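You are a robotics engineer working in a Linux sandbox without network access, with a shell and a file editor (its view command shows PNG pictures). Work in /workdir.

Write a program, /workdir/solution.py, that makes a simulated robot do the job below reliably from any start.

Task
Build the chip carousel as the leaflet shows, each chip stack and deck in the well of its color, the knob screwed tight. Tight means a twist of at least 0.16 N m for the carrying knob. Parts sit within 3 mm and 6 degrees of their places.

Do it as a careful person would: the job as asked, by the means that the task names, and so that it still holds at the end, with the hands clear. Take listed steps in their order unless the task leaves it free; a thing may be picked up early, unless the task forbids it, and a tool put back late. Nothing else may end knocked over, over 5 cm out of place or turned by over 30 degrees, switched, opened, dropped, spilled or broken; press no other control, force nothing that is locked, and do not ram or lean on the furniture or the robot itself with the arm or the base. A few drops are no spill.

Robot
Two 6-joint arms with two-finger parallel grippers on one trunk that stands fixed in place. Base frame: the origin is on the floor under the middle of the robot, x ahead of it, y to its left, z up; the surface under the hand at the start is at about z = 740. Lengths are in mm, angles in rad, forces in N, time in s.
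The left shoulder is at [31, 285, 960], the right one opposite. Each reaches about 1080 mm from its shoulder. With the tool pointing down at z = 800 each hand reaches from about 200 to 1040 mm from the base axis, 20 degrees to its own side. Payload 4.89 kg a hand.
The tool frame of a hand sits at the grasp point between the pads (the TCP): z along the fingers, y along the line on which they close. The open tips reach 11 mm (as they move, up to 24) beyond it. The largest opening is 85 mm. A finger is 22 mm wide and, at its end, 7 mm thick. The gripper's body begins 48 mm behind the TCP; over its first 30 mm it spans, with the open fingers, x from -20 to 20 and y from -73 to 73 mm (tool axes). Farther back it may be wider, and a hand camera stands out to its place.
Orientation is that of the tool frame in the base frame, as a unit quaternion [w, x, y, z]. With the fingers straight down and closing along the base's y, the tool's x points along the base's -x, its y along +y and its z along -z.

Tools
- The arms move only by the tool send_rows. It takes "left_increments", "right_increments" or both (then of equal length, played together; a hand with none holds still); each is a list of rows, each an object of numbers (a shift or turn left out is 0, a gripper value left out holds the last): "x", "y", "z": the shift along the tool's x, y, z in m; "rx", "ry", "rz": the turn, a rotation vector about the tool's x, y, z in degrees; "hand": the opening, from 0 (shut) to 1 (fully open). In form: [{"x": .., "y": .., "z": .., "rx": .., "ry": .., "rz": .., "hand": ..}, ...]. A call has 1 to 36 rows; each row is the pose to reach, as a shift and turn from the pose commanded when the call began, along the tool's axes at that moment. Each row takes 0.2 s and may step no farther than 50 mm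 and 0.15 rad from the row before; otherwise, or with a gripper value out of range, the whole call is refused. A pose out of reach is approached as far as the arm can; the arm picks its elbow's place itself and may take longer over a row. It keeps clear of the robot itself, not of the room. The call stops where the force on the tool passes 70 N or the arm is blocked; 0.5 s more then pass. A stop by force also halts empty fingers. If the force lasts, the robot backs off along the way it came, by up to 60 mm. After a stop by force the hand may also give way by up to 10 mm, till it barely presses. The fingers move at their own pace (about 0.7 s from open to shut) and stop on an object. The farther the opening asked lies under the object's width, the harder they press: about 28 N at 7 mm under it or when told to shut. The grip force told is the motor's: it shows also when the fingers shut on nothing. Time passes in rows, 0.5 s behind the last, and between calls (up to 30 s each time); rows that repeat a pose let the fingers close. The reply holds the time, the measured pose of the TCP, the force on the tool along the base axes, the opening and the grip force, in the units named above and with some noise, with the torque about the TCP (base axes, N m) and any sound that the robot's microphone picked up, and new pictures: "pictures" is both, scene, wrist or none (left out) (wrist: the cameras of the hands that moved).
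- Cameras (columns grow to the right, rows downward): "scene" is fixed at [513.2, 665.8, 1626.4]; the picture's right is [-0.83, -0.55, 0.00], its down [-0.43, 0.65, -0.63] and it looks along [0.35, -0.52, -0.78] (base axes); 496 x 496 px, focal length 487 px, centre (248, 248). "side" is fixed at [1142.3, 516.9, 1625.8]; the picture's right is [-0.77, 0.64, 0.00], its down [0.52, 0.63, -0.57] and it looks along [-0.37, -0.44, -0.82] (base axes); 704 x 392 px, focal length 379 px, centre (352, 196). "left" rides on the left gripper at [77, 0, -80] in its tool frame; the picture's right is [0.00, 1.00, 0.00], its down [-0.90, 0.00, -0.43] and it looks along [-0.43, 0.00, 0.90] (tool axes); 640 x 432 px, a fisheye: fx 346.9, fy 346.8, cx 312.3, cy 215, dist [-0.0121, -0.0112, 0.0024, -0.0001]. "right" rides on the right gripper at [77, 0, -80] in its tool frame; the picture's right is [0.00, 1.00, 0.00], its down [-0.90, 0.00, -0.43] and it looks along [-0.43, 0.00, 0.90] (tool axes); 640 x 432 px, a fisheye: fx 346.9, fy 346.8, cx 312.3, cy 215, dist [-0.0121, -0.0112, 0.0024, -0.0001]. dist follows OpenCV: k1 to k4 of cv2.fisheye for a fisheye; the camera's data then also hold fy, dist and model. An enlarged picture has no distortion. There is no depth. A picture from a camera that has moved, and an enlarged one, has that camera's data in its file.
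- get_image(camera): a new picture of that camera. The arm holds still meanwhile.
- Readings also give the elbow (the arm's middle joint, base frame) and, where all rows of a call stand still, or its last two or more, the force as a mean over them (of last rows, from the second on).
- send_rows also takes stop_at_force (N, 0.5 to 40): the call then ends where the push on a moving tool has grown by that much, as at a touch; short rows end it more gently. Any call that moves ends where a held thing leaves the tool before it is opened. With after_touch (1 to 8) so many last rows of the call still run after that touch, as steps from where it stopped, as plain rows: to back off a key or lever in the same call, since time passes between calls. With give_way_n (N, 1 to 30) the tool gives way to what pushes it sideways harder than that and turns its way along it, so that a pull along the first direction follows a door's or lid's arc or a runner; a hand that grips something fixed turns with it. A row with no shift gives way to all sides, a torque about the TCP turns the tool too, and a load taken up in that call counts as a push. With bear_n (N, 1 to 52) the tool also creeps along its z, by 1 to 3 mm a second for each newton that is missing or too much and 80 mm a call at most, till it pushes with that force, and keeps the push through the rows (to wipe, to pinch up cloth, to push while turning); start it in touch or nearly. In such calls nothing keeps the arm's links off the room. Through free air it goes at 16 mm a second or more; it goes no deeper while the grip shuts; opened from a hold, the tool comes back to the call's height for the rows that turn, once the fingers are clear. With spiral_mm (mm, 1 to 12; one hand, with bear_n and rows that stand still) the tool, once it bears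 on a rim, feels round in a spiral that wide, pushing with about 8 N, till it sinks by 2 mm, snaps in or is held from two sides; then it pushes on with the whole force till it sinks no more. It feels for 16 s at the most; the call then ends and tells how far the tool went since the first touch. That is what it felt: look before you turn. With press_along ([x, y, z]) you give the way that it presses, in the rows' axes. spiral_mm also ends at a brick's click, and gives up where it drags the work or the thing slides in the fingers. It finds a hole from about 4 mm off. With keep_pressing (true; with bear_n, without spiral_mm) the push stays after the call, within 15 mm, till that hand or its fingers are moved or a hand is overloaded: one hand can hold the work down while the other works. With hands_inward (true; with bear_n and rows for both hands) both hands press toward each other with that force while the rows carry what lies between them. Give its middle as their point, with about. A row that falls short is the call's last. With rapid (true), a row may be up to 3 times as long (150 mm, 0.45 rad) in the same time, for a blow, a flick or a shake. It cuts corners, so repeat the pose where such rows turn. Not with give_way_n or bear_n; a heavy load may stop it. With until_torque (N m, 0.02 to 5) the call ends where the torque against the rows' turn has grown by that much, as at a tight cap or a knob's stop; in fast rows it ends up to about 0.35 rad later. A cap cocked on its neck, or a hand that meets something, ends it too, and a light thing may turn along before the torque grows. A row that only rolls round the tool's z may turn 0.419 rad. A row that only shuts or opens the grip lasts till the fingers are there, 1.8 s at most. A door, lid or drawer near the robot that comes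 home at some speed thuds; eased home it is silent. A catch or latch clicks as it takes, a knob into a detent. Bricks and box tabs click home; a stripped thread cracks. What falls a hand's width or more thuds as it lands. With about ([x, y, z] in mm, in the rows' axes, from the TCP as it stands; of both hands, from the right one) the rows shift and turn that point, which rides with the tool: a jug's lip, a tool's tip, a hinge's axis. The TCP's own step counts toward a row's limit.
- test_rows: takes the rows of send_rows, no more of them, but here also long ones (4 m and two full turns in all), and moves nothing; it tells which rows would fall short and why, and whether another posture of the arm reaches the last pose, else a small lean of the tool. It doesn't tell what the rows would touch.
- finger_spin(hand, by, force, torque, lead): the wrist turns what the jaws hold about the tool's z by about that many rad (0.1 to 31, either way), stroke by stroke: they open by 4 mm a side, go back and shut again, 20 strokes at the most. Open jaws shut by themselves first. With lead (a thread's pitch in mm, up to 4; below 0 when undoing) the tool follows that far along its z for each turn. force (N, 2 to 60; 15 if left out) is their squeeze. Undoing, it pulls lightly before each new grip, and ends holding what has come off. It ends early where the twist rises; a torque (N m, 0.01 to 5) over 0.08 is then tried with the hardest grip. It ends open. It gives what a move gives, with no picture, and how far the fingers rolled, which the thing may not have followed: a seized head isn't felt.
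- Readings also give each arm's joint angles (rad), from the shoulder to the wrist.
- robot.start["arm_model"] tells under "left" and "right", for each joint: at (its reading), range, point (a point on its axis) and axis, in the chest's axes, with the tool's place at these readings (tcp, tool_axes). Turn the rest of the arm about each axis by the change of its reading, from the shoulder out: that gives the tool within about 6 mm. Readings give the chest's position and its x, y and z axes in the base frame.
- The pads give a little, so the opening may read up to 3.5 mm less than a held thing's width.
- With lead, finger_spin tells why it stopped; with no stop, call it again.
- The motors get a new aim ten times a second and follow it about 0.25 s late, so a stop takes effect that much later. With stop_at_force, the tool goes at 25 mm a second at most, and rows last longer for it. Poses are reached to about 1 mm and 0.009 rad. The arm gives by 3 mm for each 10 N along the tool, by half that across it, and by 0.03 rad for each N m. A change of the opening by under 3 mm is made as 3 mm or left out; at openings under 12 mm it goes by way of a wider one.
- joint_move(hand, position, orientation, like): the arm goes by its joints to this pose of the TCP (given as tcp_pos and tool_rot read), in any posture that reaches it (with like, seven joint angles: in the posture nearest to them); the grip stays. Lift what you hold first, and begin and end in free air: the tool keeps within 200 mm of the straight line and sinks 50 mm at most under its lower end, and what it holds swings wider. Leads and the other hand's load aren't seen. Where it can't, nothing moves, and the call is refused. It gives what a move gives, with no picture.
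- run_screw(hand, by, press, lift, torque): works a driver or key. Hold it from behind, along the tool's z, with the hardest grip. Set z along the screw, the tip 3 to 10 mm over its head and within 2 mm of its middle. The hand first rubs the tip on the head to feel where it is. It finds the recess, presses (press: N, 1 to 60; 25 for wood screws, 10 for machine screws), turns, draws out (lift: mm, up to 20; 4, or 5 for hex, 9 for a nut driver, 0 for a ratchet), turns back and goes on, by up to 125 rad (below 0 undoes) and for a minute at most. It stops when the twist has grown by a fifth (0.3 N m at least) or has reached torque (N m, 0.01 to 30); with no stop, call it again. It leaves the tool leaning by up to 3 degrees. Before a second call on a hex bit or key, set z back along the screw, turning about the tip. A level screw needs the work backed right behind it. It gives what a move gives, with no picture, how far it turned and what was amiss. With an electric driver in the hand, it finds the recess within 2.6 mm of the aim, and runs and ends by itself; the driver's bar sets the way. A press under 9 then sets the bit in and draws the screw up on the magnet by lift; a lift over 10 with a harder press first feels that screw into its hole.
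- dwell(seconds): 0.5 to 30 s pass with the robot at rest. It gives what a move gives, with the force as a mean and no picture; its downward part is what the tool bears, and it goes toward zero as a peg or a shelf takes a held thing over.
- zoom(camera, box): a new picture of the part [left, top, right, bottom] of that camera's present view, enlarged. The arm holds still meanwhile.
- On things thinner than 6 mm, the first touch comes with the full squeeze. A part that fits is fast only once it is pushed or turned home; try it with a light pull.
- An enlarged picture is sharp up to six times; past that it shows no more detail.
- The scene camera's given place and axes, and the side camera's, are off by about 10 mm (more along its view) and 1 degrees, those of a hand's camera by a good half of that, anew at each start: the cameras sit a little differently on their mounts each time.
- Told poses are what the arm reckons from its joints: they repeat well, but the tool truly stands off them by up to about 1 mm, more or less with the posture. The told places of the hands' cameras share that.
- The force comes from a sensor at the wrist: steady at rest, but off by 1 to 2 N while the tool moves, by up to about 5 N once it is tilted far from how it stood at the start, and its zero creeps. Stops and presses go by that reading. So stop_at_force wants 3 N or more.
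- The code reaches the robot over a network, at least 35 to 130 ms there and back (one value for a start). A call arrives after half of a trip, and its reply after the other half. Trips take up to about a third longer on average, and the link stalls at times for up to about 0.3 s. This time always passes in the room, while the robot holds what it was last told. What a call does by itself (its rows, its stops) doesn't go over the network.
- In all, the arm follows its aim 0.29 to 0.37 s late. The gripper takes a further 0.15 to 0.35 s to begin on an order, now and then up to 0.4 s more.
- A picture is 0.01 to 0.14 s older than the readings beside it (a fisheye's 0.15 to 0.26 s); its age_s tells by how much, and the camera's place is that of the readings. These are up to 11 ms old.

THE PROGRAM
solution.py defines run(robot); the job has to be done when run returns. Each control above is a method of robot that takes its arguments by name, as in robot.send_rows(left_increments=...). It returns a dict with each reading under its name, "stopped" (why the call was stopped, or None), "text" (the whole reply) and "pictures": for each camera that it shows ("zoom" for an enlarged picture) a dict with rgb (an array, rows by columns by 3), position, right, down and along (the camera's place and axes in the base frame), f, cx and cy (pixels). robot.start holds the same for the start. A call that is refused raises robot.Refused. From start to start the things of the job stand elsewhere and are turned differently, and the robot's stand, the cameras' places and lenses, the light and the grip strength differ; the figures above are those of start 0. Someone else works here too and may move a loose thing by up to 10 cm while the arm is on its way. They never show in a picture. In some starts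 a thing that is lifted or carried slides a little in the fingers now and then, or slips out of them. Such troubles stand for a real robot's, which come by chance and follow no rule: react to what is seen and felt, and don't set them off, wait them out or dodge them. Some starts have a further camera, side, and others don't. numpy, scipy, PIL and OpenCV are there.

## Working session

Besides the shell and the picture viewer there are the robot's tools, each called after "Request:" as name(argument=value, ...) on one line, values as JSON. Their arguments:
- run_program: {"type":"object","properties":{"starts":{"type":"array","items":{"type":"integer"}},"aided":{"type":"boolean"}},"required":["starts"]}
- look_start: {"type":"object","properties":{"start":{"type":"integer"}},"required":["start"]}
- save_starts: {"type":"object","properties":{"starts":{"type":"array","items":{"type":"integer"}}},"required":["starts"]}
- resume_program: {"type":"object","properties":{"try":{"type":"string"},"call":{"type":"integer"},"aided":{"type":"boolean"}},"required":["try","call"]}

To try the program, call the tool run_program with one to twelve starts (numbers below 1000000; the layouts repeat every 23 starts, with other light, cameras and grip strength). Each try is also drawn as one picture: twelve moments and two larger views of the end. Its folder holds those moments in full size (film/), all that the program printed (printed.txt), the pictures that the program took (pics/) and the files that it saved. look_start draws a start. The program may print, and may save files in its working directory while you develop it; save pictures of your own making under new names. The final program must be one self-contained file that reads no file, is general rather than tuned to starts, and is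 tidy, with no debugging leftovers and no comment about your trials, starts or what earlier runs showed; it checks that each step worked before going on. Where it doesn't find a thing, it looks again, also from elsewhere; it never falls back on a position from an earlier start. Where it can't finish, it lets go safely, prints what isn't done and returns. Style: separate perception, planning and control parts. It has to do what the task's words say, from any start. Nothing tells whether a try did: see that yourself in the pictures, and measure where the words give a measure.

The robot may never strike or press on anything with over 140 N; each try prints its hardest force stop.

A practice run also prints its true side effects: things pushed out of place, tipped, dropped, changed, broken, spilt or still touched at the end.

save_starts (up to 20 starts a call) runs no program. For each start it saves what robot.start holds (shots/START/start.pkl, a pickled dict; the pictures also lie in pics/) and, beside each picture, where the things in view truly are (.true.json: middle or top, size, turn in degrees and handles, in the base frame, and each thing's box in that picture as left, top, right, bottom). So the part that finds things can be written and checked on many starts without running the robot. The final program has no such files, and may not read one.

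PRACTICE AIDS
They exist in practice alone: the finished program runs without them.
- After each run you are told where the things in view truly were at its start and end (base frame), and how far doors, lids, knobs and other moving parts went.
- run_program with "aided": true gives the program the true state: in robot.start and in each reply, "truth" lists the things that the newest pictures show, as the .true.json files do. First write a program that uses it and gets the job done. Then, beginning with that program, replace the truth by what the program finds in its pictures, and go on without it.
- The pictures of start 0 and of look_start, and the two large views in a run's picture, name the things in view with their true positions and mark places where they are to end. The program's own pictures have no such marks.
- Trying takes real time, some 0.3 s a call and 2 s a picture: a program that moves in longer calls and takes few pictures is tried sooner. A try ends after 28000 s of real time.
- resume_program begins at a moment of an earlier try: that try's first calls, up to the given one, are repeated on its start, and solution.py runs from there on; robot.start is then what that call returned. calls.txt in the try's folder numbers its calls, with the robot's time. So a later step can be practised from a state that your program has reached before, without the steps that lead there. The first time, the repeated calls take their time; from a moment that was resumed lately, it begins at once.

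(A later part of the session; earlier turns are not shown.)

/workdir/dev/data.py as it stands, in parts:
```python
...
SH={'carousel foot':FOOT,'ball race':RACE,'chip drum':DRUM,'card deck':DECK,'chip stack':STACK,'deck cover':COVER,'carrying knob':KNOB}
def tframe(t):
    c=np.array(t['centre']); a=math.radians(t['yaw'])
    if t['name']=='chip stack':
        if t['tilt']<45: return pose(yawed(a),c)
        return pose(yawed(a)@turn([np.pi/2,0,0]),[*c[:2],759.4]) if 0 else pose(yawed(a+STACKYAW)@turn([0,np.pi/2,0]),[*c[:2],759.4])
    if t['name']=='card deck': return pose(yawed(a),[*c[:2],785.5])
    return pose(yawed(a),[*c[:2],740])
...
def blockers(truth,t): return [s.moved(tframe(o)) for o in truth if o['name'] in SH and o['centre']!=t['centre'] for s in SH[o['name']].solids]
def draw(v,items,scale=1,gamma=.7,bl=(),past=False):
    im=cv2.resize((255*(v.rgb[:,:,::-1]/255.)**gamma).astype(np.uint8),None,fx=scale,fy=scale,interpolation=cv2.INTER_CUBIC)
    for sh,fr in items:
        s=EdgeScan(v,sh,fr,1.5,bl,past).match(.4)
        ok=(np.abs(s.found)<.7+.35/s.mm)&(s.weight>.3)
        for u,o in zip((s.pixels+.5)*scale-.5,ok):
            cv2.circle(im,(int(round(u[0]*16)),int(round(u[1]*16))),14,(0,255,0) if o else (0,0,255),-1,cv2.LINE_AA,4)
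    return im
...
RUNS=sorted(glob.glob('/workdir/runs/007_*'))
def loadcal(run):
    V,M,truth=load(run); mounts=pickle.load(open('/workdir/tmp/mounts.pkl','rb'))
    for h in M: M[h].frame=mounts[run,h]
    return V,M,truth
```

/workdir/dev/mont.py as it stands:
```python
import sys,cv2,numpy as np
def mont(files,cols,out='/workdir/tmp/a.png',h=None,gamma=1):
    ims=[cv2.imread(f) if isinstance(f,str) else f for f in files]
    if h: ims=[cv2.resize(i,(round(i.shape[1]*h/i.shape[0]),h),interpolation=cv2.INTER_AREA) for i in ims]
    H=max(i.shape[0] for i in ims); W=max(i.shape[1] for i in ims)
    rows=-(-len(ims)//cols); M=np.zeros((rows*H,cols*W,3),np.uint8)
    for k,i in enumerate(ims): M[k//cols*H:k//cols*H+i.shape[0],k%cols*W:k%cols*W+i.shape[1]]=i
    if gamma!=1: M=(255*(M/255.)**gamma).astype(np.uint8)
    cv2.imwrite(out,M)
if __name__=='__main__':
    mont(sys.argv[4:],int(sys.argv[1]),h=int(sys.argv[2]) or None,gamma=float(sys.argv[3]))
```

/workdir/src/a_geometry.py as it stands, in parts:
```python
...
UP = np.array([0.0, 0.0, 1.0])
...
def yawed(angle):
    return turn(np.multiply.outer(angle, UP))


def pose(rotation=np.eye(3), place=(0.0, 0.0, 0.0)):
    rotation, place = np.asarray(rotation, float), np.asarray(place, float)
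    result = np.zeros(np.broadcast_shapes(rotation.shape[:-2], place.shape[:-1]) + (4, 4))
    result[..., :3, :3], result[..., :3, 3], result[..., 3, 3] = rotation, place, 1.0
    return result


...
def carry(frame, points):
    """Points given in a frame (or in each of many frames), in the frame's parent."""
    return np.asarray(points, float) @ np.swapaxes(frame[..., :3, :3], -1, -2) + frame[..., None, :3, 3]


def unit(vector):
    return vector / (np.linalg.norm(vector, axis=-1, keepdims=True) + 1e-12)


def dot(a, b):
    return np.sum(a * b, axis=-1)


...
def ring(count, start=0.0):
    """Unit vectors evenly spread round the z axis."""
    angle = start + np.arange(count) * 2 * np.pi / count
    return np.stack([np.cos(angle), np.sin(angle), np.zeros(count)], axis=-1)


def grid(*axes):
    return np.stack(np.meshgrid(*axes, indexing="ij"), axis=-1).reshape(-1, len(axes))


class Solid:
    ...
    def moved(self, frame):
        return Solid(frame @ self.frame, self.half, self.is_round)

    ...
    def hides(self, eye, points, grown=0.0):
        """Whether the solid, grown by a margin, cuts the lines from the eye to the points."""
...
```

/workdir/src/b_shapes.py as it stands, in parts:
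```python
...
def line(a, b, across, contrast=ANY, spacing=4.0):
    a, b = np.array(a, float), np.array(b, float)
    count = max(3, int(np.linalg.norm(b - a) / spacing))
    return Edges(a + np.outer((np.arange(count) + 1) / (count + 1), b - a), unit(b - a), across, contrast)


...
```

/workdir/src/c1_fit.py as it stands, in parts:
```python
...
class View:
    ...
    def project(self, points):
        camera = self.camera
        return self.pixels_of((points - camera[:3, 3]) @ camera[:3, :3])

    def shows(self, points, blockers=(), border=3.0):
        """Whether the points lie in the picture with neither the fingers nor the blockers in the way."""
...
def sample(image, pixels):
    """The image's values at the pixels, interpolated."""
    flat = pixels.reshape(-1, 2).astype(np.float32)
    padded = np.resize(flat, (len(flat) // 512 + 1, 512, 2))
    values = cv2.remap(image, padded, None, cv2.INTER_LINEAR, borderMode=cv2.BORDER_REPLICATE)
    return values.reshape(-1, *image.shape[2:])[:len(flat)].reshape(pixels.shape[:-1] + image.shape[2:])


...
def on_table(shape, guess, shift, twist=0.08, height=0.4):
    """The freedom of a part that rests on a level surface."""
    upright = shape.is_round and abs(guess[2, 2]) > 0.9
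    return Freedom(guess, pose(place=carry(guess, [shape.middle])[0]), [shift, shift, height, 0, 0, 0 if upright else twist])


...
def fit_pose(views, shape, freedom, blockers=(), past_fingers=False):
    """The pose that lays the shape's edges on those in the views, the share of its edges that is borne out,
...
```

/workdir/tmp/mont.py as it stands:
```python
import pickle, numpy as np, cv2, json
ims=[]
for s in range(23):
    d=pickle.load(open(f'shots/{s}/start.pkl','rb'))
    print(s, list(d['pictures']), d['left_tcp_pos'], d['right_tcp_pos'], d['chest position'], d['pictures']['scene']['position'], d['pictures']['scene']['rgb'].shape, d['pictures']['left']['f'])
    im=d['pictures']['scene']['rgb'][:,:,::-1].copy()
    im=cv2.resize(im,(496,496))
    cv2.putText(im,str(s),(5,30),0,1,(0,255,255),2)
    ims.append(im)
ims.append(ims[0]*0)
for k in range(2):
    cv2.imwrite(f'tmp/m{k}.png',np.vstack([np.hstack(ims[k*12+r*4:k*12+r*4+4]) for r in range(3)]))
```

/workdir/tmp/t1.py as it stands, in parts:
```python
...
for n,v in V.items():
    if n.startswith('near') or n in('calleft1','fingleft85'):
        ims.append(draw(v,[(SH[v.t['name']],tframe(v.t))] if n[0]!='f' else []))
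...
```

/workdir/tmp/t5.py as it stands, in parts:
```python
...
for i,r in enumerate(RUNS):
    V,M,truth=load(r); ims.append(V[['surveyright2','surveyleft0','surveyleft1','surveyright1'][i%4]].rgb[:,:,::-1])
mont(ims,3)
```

View /workdir/tmp/a.png

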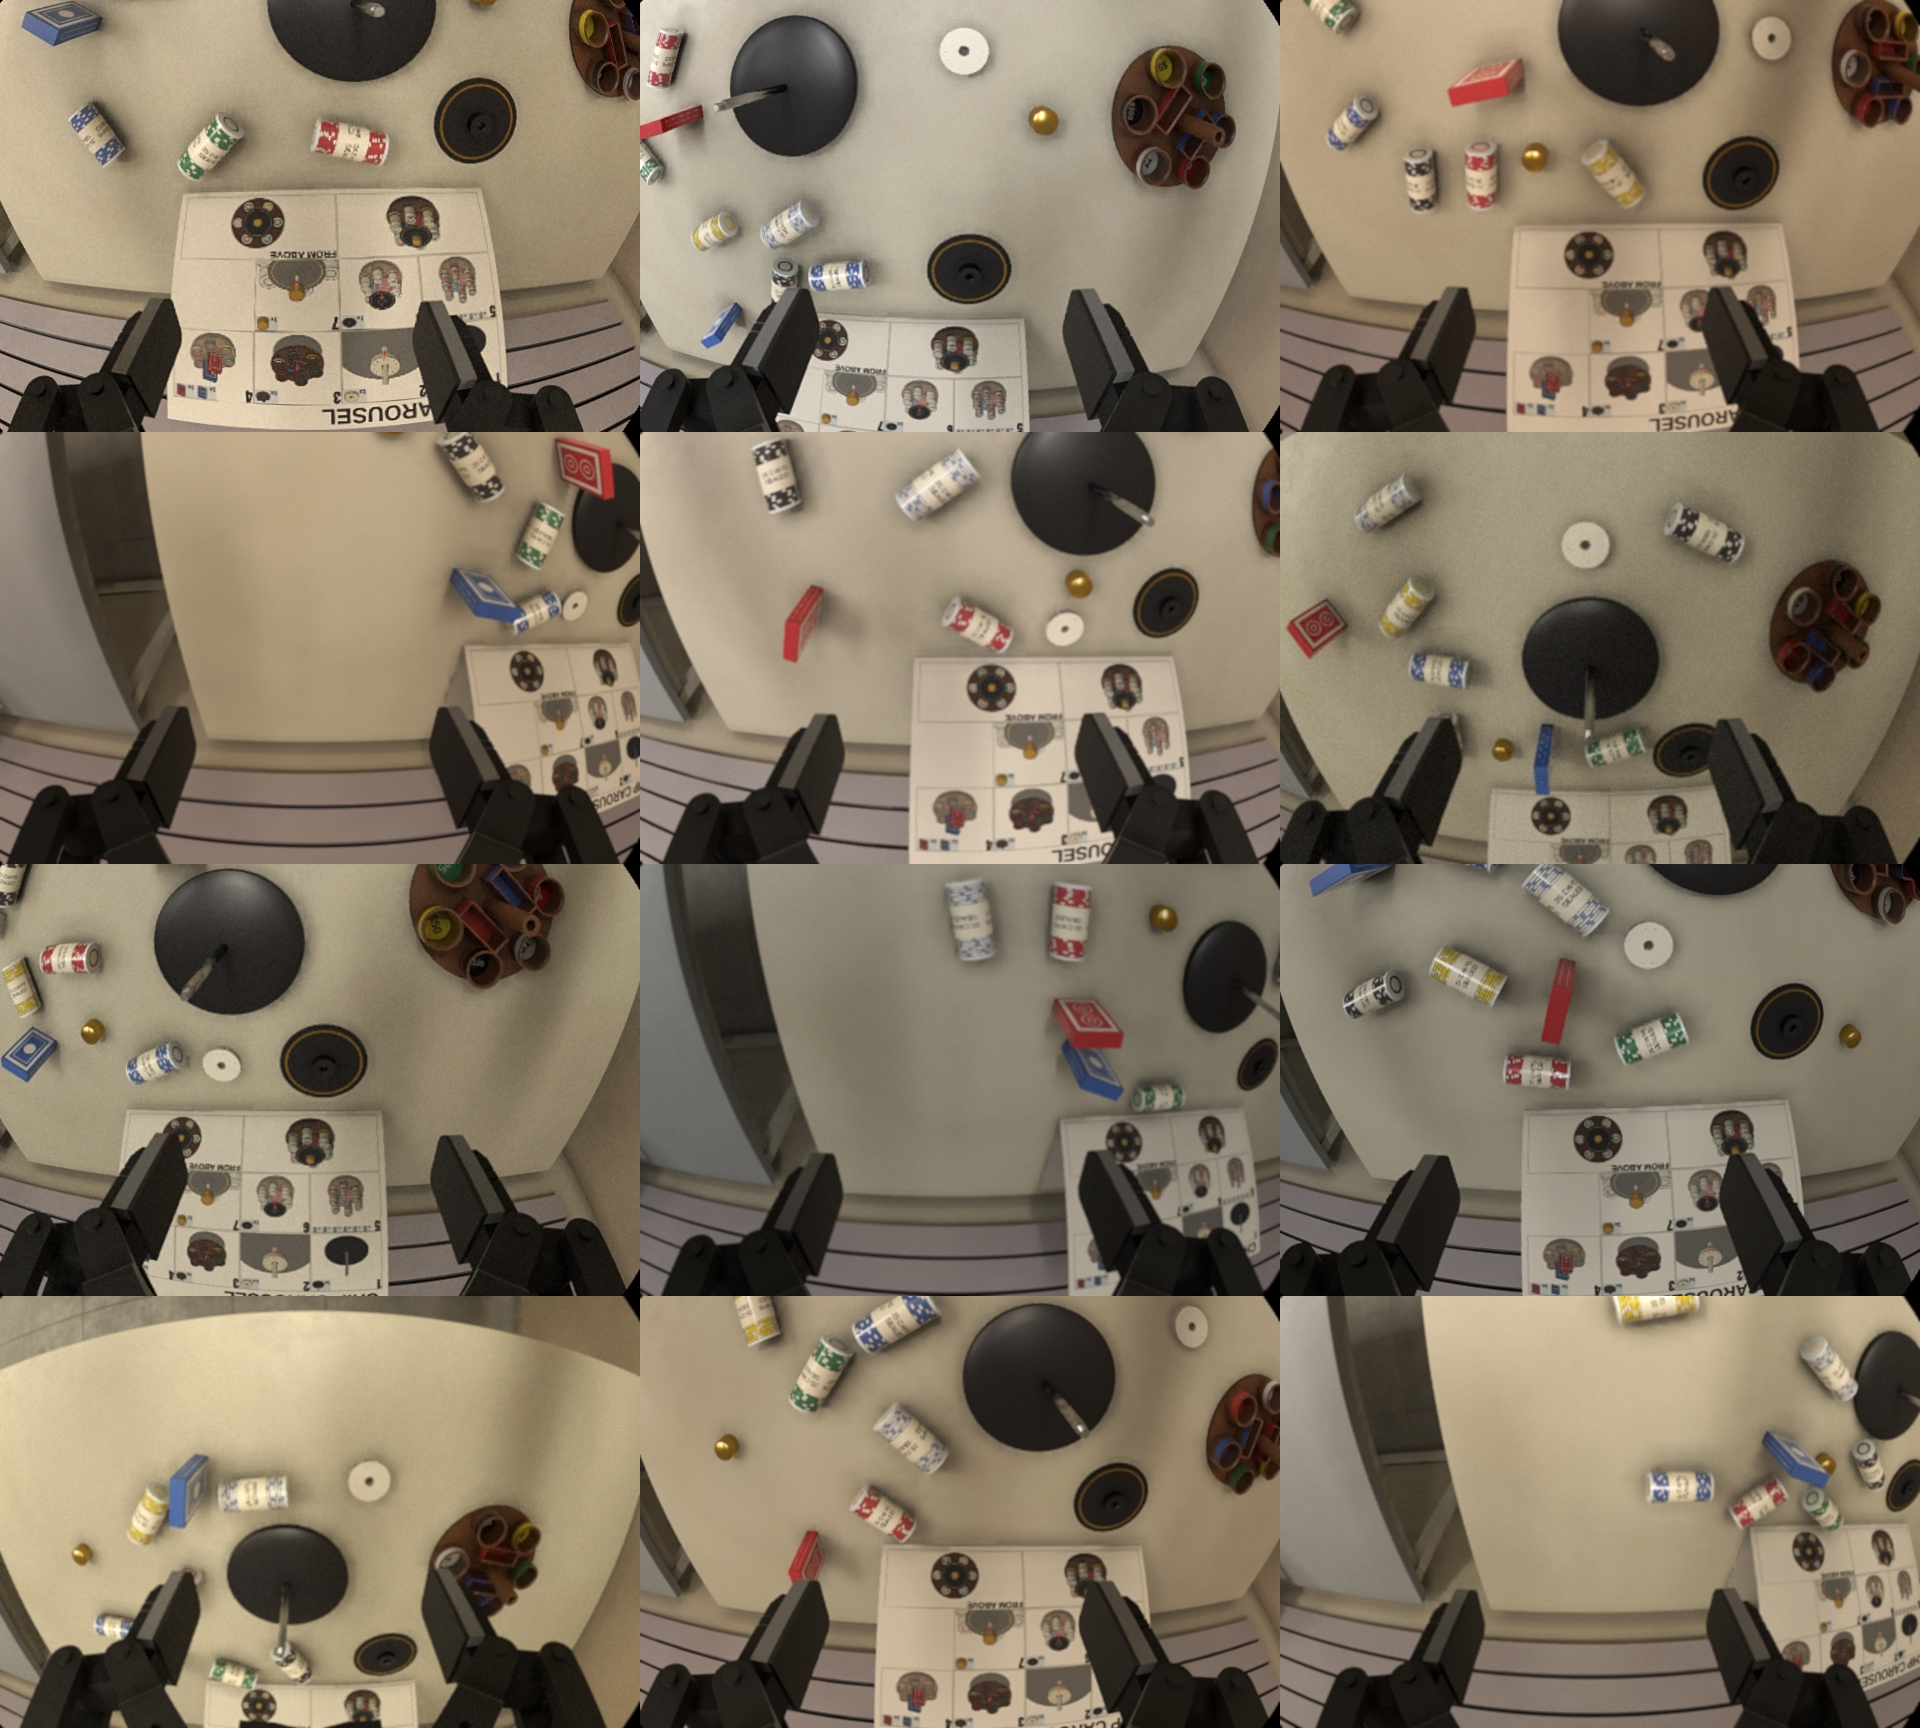

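```bash
cd /workdir && cat > tmp/t6.py <<'E'
exec(open('/workdir/dev/data.py').read())
import collections
S=collections.defaultdict(list)
def feats(v):
    im=cv2.GaussianBlur(v.rgb.astype(np.float32),(0,0),.8)
    P=grid(np.arange(450,950,15.),np.arange(-350,600,15.),[740.]); P=P[v.shows(P)]
    tab=np.median(sample(im,v.project(P)),axis=0)
    lg=np.log(im/tab+.08)-np.log(1.08)
    return np.dstack([lg.max(-1),lg[...,0]-lg[...,1],lg[...,2]-lg[...,1]]).astype(np.float32),tab
for r in RUNS:
    V,M,truth=loadcal(r); vs=[V[k] for k in V if k.startswith('survey')]; F=[feats(v) for v in vs]
    if r==RUNS[0]: print(truth[:3],[t for t in truth if t['name']=='leaflet'])
    for t in truth:
        if t['name'] not in SH: continue
        g=tframe(t); bl=blockers(truth,t); sh=SH[t['name']]
        def add(n,P,N=None,self=True):
            out=[]
            for v,(f,_) in zip(vs,F):
                W=carry(g,P); ok=v.shows(W,bl)
                if N is not None: ok&=dot(N@g[:3,:3].T,unit(v.eye-W))>.4
                if self:
                    for s in sh.solids: ok&=~s.moved(g).hides(v.eye,W+1.5*unit(v.eye-W),-.7)
                out.append(sample(f,v.project(W))[ok])
            out=np.vstack(out)
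            if len(out): S[n].append(out)
            return out
        R=ring(24)
        if t['name']=='chip stack':
            o=add('x',np.vstack([R*19.5+z*UP for z in(-33,-28,-23,23,28,33)]),np.vstack([R]*6)); m=np.mean(o,0)
            c='black' if m[0]<-.3 and abs(m[1])<.1 and m[2]<.15 else 'red' if m[1]>.25 else 'green' if m[1]<-.15 and m[2]<.1 else 'yellow' if m[2]<-.1 else 'blue' if m[2]>.28 else 'white'
            S['stack '+c].append(o); add('label',np.vstack([R*19.5+z*UP for z in(-14,-8,0,8,14)]),np.vstack([R]*5))
        elif t['name']=='card deck':
            o=add('x',grid(np.arange(-25,26,5.),[-4,0,4],[45.3])); c='red' if o[:,1].mean()>.2 else 'blue'; S['decktop '+c].append(o)
            for s in(-1,1): add('deckface '+c,grid(np.arange(-25,26,5.),[9*s],np.arange(-40,41,8.)),np.array([0,s,0.]))
        elif t['name']=='ball race': add('race',np.vstack([R*q+10*UP for q in(12,20)])); add('racehalo',R*42)
        elif t['name']=='carrying knob': add('knob',np.vstack([R*q+24*UP for q in(4,8,11)]),self=False); add('knobside',R*16+10*UP,R)
        elif t['name']=='deck cover': add('cover',np.vstack([R*q+4*UP for q in(25,40)])); add('coverring',R*51.4+4*UP)
        elif t['name']=='carousel foot': add('foot',np.vstack([R*q+16*UP for q in(30,60,80)]),self=False); add('table',R*115)
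        elif t['name']=='chip drum':
            add('drum',np.vstack([R*93+6*UP,R*45+6*UP]));add('drumtube',R*11+70*UP,R)
            for c,at in WELLS.items(): add('well '+c,np.vstack([R*q+[*at,28] for q in(6,12)])+[0,0,6.5],self=False)
            for c,at in SLOTS.items(): add('slot '+c,grid(np.arange(-25,26,5.),at[1]+np.array([-5,0,5]),[34.5]),self=False)
for k in sorted(S):
    if k=='x': continue
    a=np.vstack(S[k]); q=np.percentile(a,[10,30,50,70,90],axis=0)
    print(f'{k:15s}',len(S[k]),'L',q[:,0],'a',q[:,1],'b',q[:,2])
E
python tmp/t6.py
```

```text
[{'name': 'carousel foot', 'centre': [705.0, 50.0, 818.0], 'size': [180.0, 180.0, 156.0], 'yaw': -90.0, 'tilt': 0, 'foot_top_z': [740.0, 896.0]}, {'name': 'ball race', 'centre': [587.0, 228.0, 745.0], 'size': [52.0, 52.0, 10.0], 'yaw': 169.0, 'tilt': 0, 'foot_top_z': [740.0, 750.0]}, {'name': 'chip stack', 'centre': [512.0, 30.0, 760.0], 'size': [39.0, 39.0, 83.0], 'yaw': -14.0, 'tilt': 90, 'foot_top_z': [740.0, 779.0]}] [{'name': 'leaflet', 'centre': [1038.0, 41.0, 873.0], 'size': [420.0, 193.0, 265.0], 'yaw': -88.0, 'tilt': 0, 'foot_top_z': [740.0, 1005.0]}]
cover           12 L [-1.36 -1.29 -1.24 -1.18 -1.09] a [-0.01  0.01  0.02  0.03  0.05] b [0.01 0.05 0.07 0.08 0.1 ]
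coverring       12 L [-0.98 -0.82 -0.73 -0.64 -0.5 ] a [0.09 0.12 0.13 0.15 0.16] b [-0.34 -0.29 -0.25 -0.2  -0.11]
deckface blue   16 L [-0.39 -0.21 -0.08  0.02  0.17] a [-0.2  -0.13 -0.09 -0.06 -0.04] b [0.14 0.19 0.25 0.32 0.44]
deckface red    14 L [-0.35 -0.23 -0.13 -0.06  0.05] a [0.16 0.29 0.44 0.53 0.69] b [0.01 0.03 0.06 0.08 0.09]
decktop blue    12 L [0.   0.07 0.12 0.17 0.23] a [-0.32 -0.31 -0.29 -0.27 -0.16] b [0.4  0.54 0.57 0.58 0.6 ]
decktop red     12 L [-0.03  0.03  0.07  0.11  0.16] a [0.63 0.85 0.92 0.96 0.99] b [0.07 0.13 0.15 0.16 0.17]
drum            12 L [-1.22 -0.96 -0.82 -0.71 -0.59] a [0.2  0.27 0.3  0.32 0.35] b [-0.26 -0.22 -0.19 -0.16 -0.08]
drumtube        12 L [-0.89 -0.81 -0.76 -0.71 -0.65] a [0.29 0.32 0.33 0.35 0.38] b [-0.29 -0.26 -0.24 -0.22 -0.19]
foot            12 L [-1.27 -1.19 -1.11 -0.99 -0.54] a [-0.03 -0.01  0.01  0.02  0.04] b [0.02 0.06 0.08 0.09 0.11]
knob            12 L [-0.4  -0.34 -0.28 -0.2   0.07] a [0.06 0.16 0.2  0.22 0.23] b [-0.75 -0.7  -0.63 -0.47 -0.19]
knobside        12 L [-0.44 -0.41 -0.37 -0.33 -0.24] a [0.16 0.19 0.2  0.2  0.21] b [-0.78 -0.73 -0.69 -0.61 -0.45]
label           72 L [-0.04  0.13  0.22  0.31  0.41] a [-0.03 -0.02 -0.01 -0.    0.01] b [-0.01  0.01  0.03  0.04  0.06]
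race            12 L [0.19 0.26 0.3  0.34 0.42] a [-0.03 -0.02 -0.02 -0.01 -0.01] b [0.03 0.04 0.05 0.05 0.06]
racehalo        12 L [-0.1  -0.03  0.01  0.06  0.15] a [-0.01 -0.01 -0.    0.    0.01] b [-0.01 -0.01  0.    0.01  0.02]
slot blue       12 L [-1.55 -1.41 -1.29 -1.08 -0.75] a [-0.11  0.21  0.28  0.32  0.36] b [-0.23 -0.13 -0.04  0.14  0.42]
slot red        12 L [-1.4  -1.26 -1.12 -0.93 -0.7 ] a [0.29 0.38 0.46 0.55 0.81] b [-0.32 -0.26 -0.22 -0.14  0.02]
stack black     11 L [-0.81 -0.61 -0.43 -0.26 -0.05] a [-0.02 -0.01  0.    0.01  0.03] b [0.01 0.04 0.06 0.08 0.1 ]
stack blue      7 L [-0.16 -0.02  0.07  0.16  0.31] a [-0.17 -0.13 -0.11 -0.09 -0.06] b [0.2  0.25 0.29 0.33 0.4 ]
stack green     11 L [-0.44 -0.28 -0.17 -0.07  0.1 ] a [-0.34 -0.24 -0.19 -0.15 -0.09] b [-0.15 -0.09 -0.05 -0.02  0.02]
stack red       10 L [-0.26 -0.11 -0.04  0.04  0.15] a [0.15 0.25 0.34 0.47 0.67] b [0.03 0.07 0.09 0.1  0.12]
stack white     21 L [-0.24 -0.02  0.09  0.19  0.33] a [-0.11 -0.05 -0.04 -0.02  0.  ] b [0.03 0.1  0.12 0.16 0.3 ]
stack yellow    12 L [-0.17 -0.01  0.07  0.14  0.23] a [0.01 0.03 0.04 0.05 0.07] b [-0.6  -0.44 -0.31 -0.21 -0.11]
table           12 L [-0.08 -0.01  0.04  0.1   0.18] a [-0.02 -0.01 -0.01 -0.    0.  ] b [-0.01 -0.    0.    0.01  0.02]
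well black      12 L [-1.78 -1.45 -1.33 -1.23 -0.98] a [0.05 0.27 0.32 0.34 0.37] b [-0.3  -0.26 -0.22 -0.14  0.02]
well blue       12 L [-1.46 -1.33 -1.22 -1.02 -0.57] a [-0.21  0.19  0.26  0.28  0.31] b [-0.08 -0.02  0.04  0.19  0.51]
well green      12 L [-1.49 -1.35 -1.25 -1.11 -0.79] a [-0.49  0.05  0.2   0.24  0.27] b [-0.38 -0.33 -0.29 -0.25 -0.14]
well red        12 L [-1.31 -1.19 -1.1  -0.98 -0.68] a [0.33 0.43 0.48 0.55 0.93] b [-0.28 -0.23 -0.2  -0.13  0.09]
well white      12 L [-1.26 -1.15 -1.07 -0.91 -0.49] a [-0.02  0.12  0.2   0.23  0.26] b [-0.15 -0.1  -0.07 -0.02  0.09]
well yellow     12 L [-1.24 -1.13 -1.04 -0.88 -0.56] a [0.08 0.18 0.25 0.28 0.3 ] b [-1.02 -0.75 -0.56 -0.48 -0.25]
```

```bash
cd /workdir && cat > tmp/t7.py <<'E'
exec(open('/workdir/dev/data.py').read())
ims=[]
for r in RUNS[:9:4]:
    V,M,truth=loadcal(r); t=[t for t in truth if t['name']=='leaflet'][0]; print(t)
    a=math.radians(t['yaw']); F=pose(yawed(a),[*t['centre'][:2],740])
    lean=math.atan2(193,265)
    u,w=np.meshgrid(np.arange(-230,230,.75),np.arange(345,-20,-.75))
    P=np.stack([u,-96.5+w*math.sin(lean),w*math.cos(lean)],-1).reshape(-1,3); W=carry(F,P)
    acc=0;n=1e-6
    for k in('surveyright2','surveyleft1'):
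        v=V[k]; ok=v.shows(W)[:,None]*(1 if k=='surveyleft1' else .01); acc=acc+sample(v.rgb.astype(np.float32),v.project(W))*ok; n=n+ok
    im=(acc/n).reshape(*u.shape,3)[:,:,::-1].astype(np.uint8).copy()
    for x in range(-200,201,50): cv2.putText(im,str(x),(int((x+230)/.75),480),0,.4,(0,0,255)); cv2.line(im,(int((x+230)/.75),455),(int((x+230)/.75),470),(0,0,255))
    for y in range(0,330,50): cv2.putText(im,str(y),(0,int((345-y)/.75)),0,.4,(0,0,255)); cv2.line(im,(0,int((345-y)/.75)),(30,int((345-y)/.75)),(0,0,255))
    ims.append(im)
V,M,truth=loadcal(RUNS[0]); v=V['calleft0']; t=v.t
for k in('calleft0','calleft1','calleft2'): ims.append(draw(V[k],[(DRUM,fit_pose([V[k]],DRUM,on_table(DRUM,tframe(t),1))[0])],gamma=.55))
mont(ims,3)
E
python tmp/t7.py
```

```text
{'name': 'leaflet', 'centre': [1038.0, 41.0, 873.0], 'size': [420.0, 193.0, 265.0], 'yaw': -88.0, 'tilt': 0, 'foot_top_z': [740.0, 1005.0]}
{'name': 'leaflet', 'centre': [1104.0, 150.0, 873.0], 'size': [420.0, 193.0, 265.0], 'yaw': -90.0, 'tilt': 0, 'foot_top_z': [740.0, 1005.0]}
{'name': 'leaflet', 'centre': [1140.0, 112.0, 873.0], 'size': [420.0, 193.0, 265.0], 'yaw': -88.0, 'tilt': 0, 'foot_top_z': [740.0, 1005.0]}
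```

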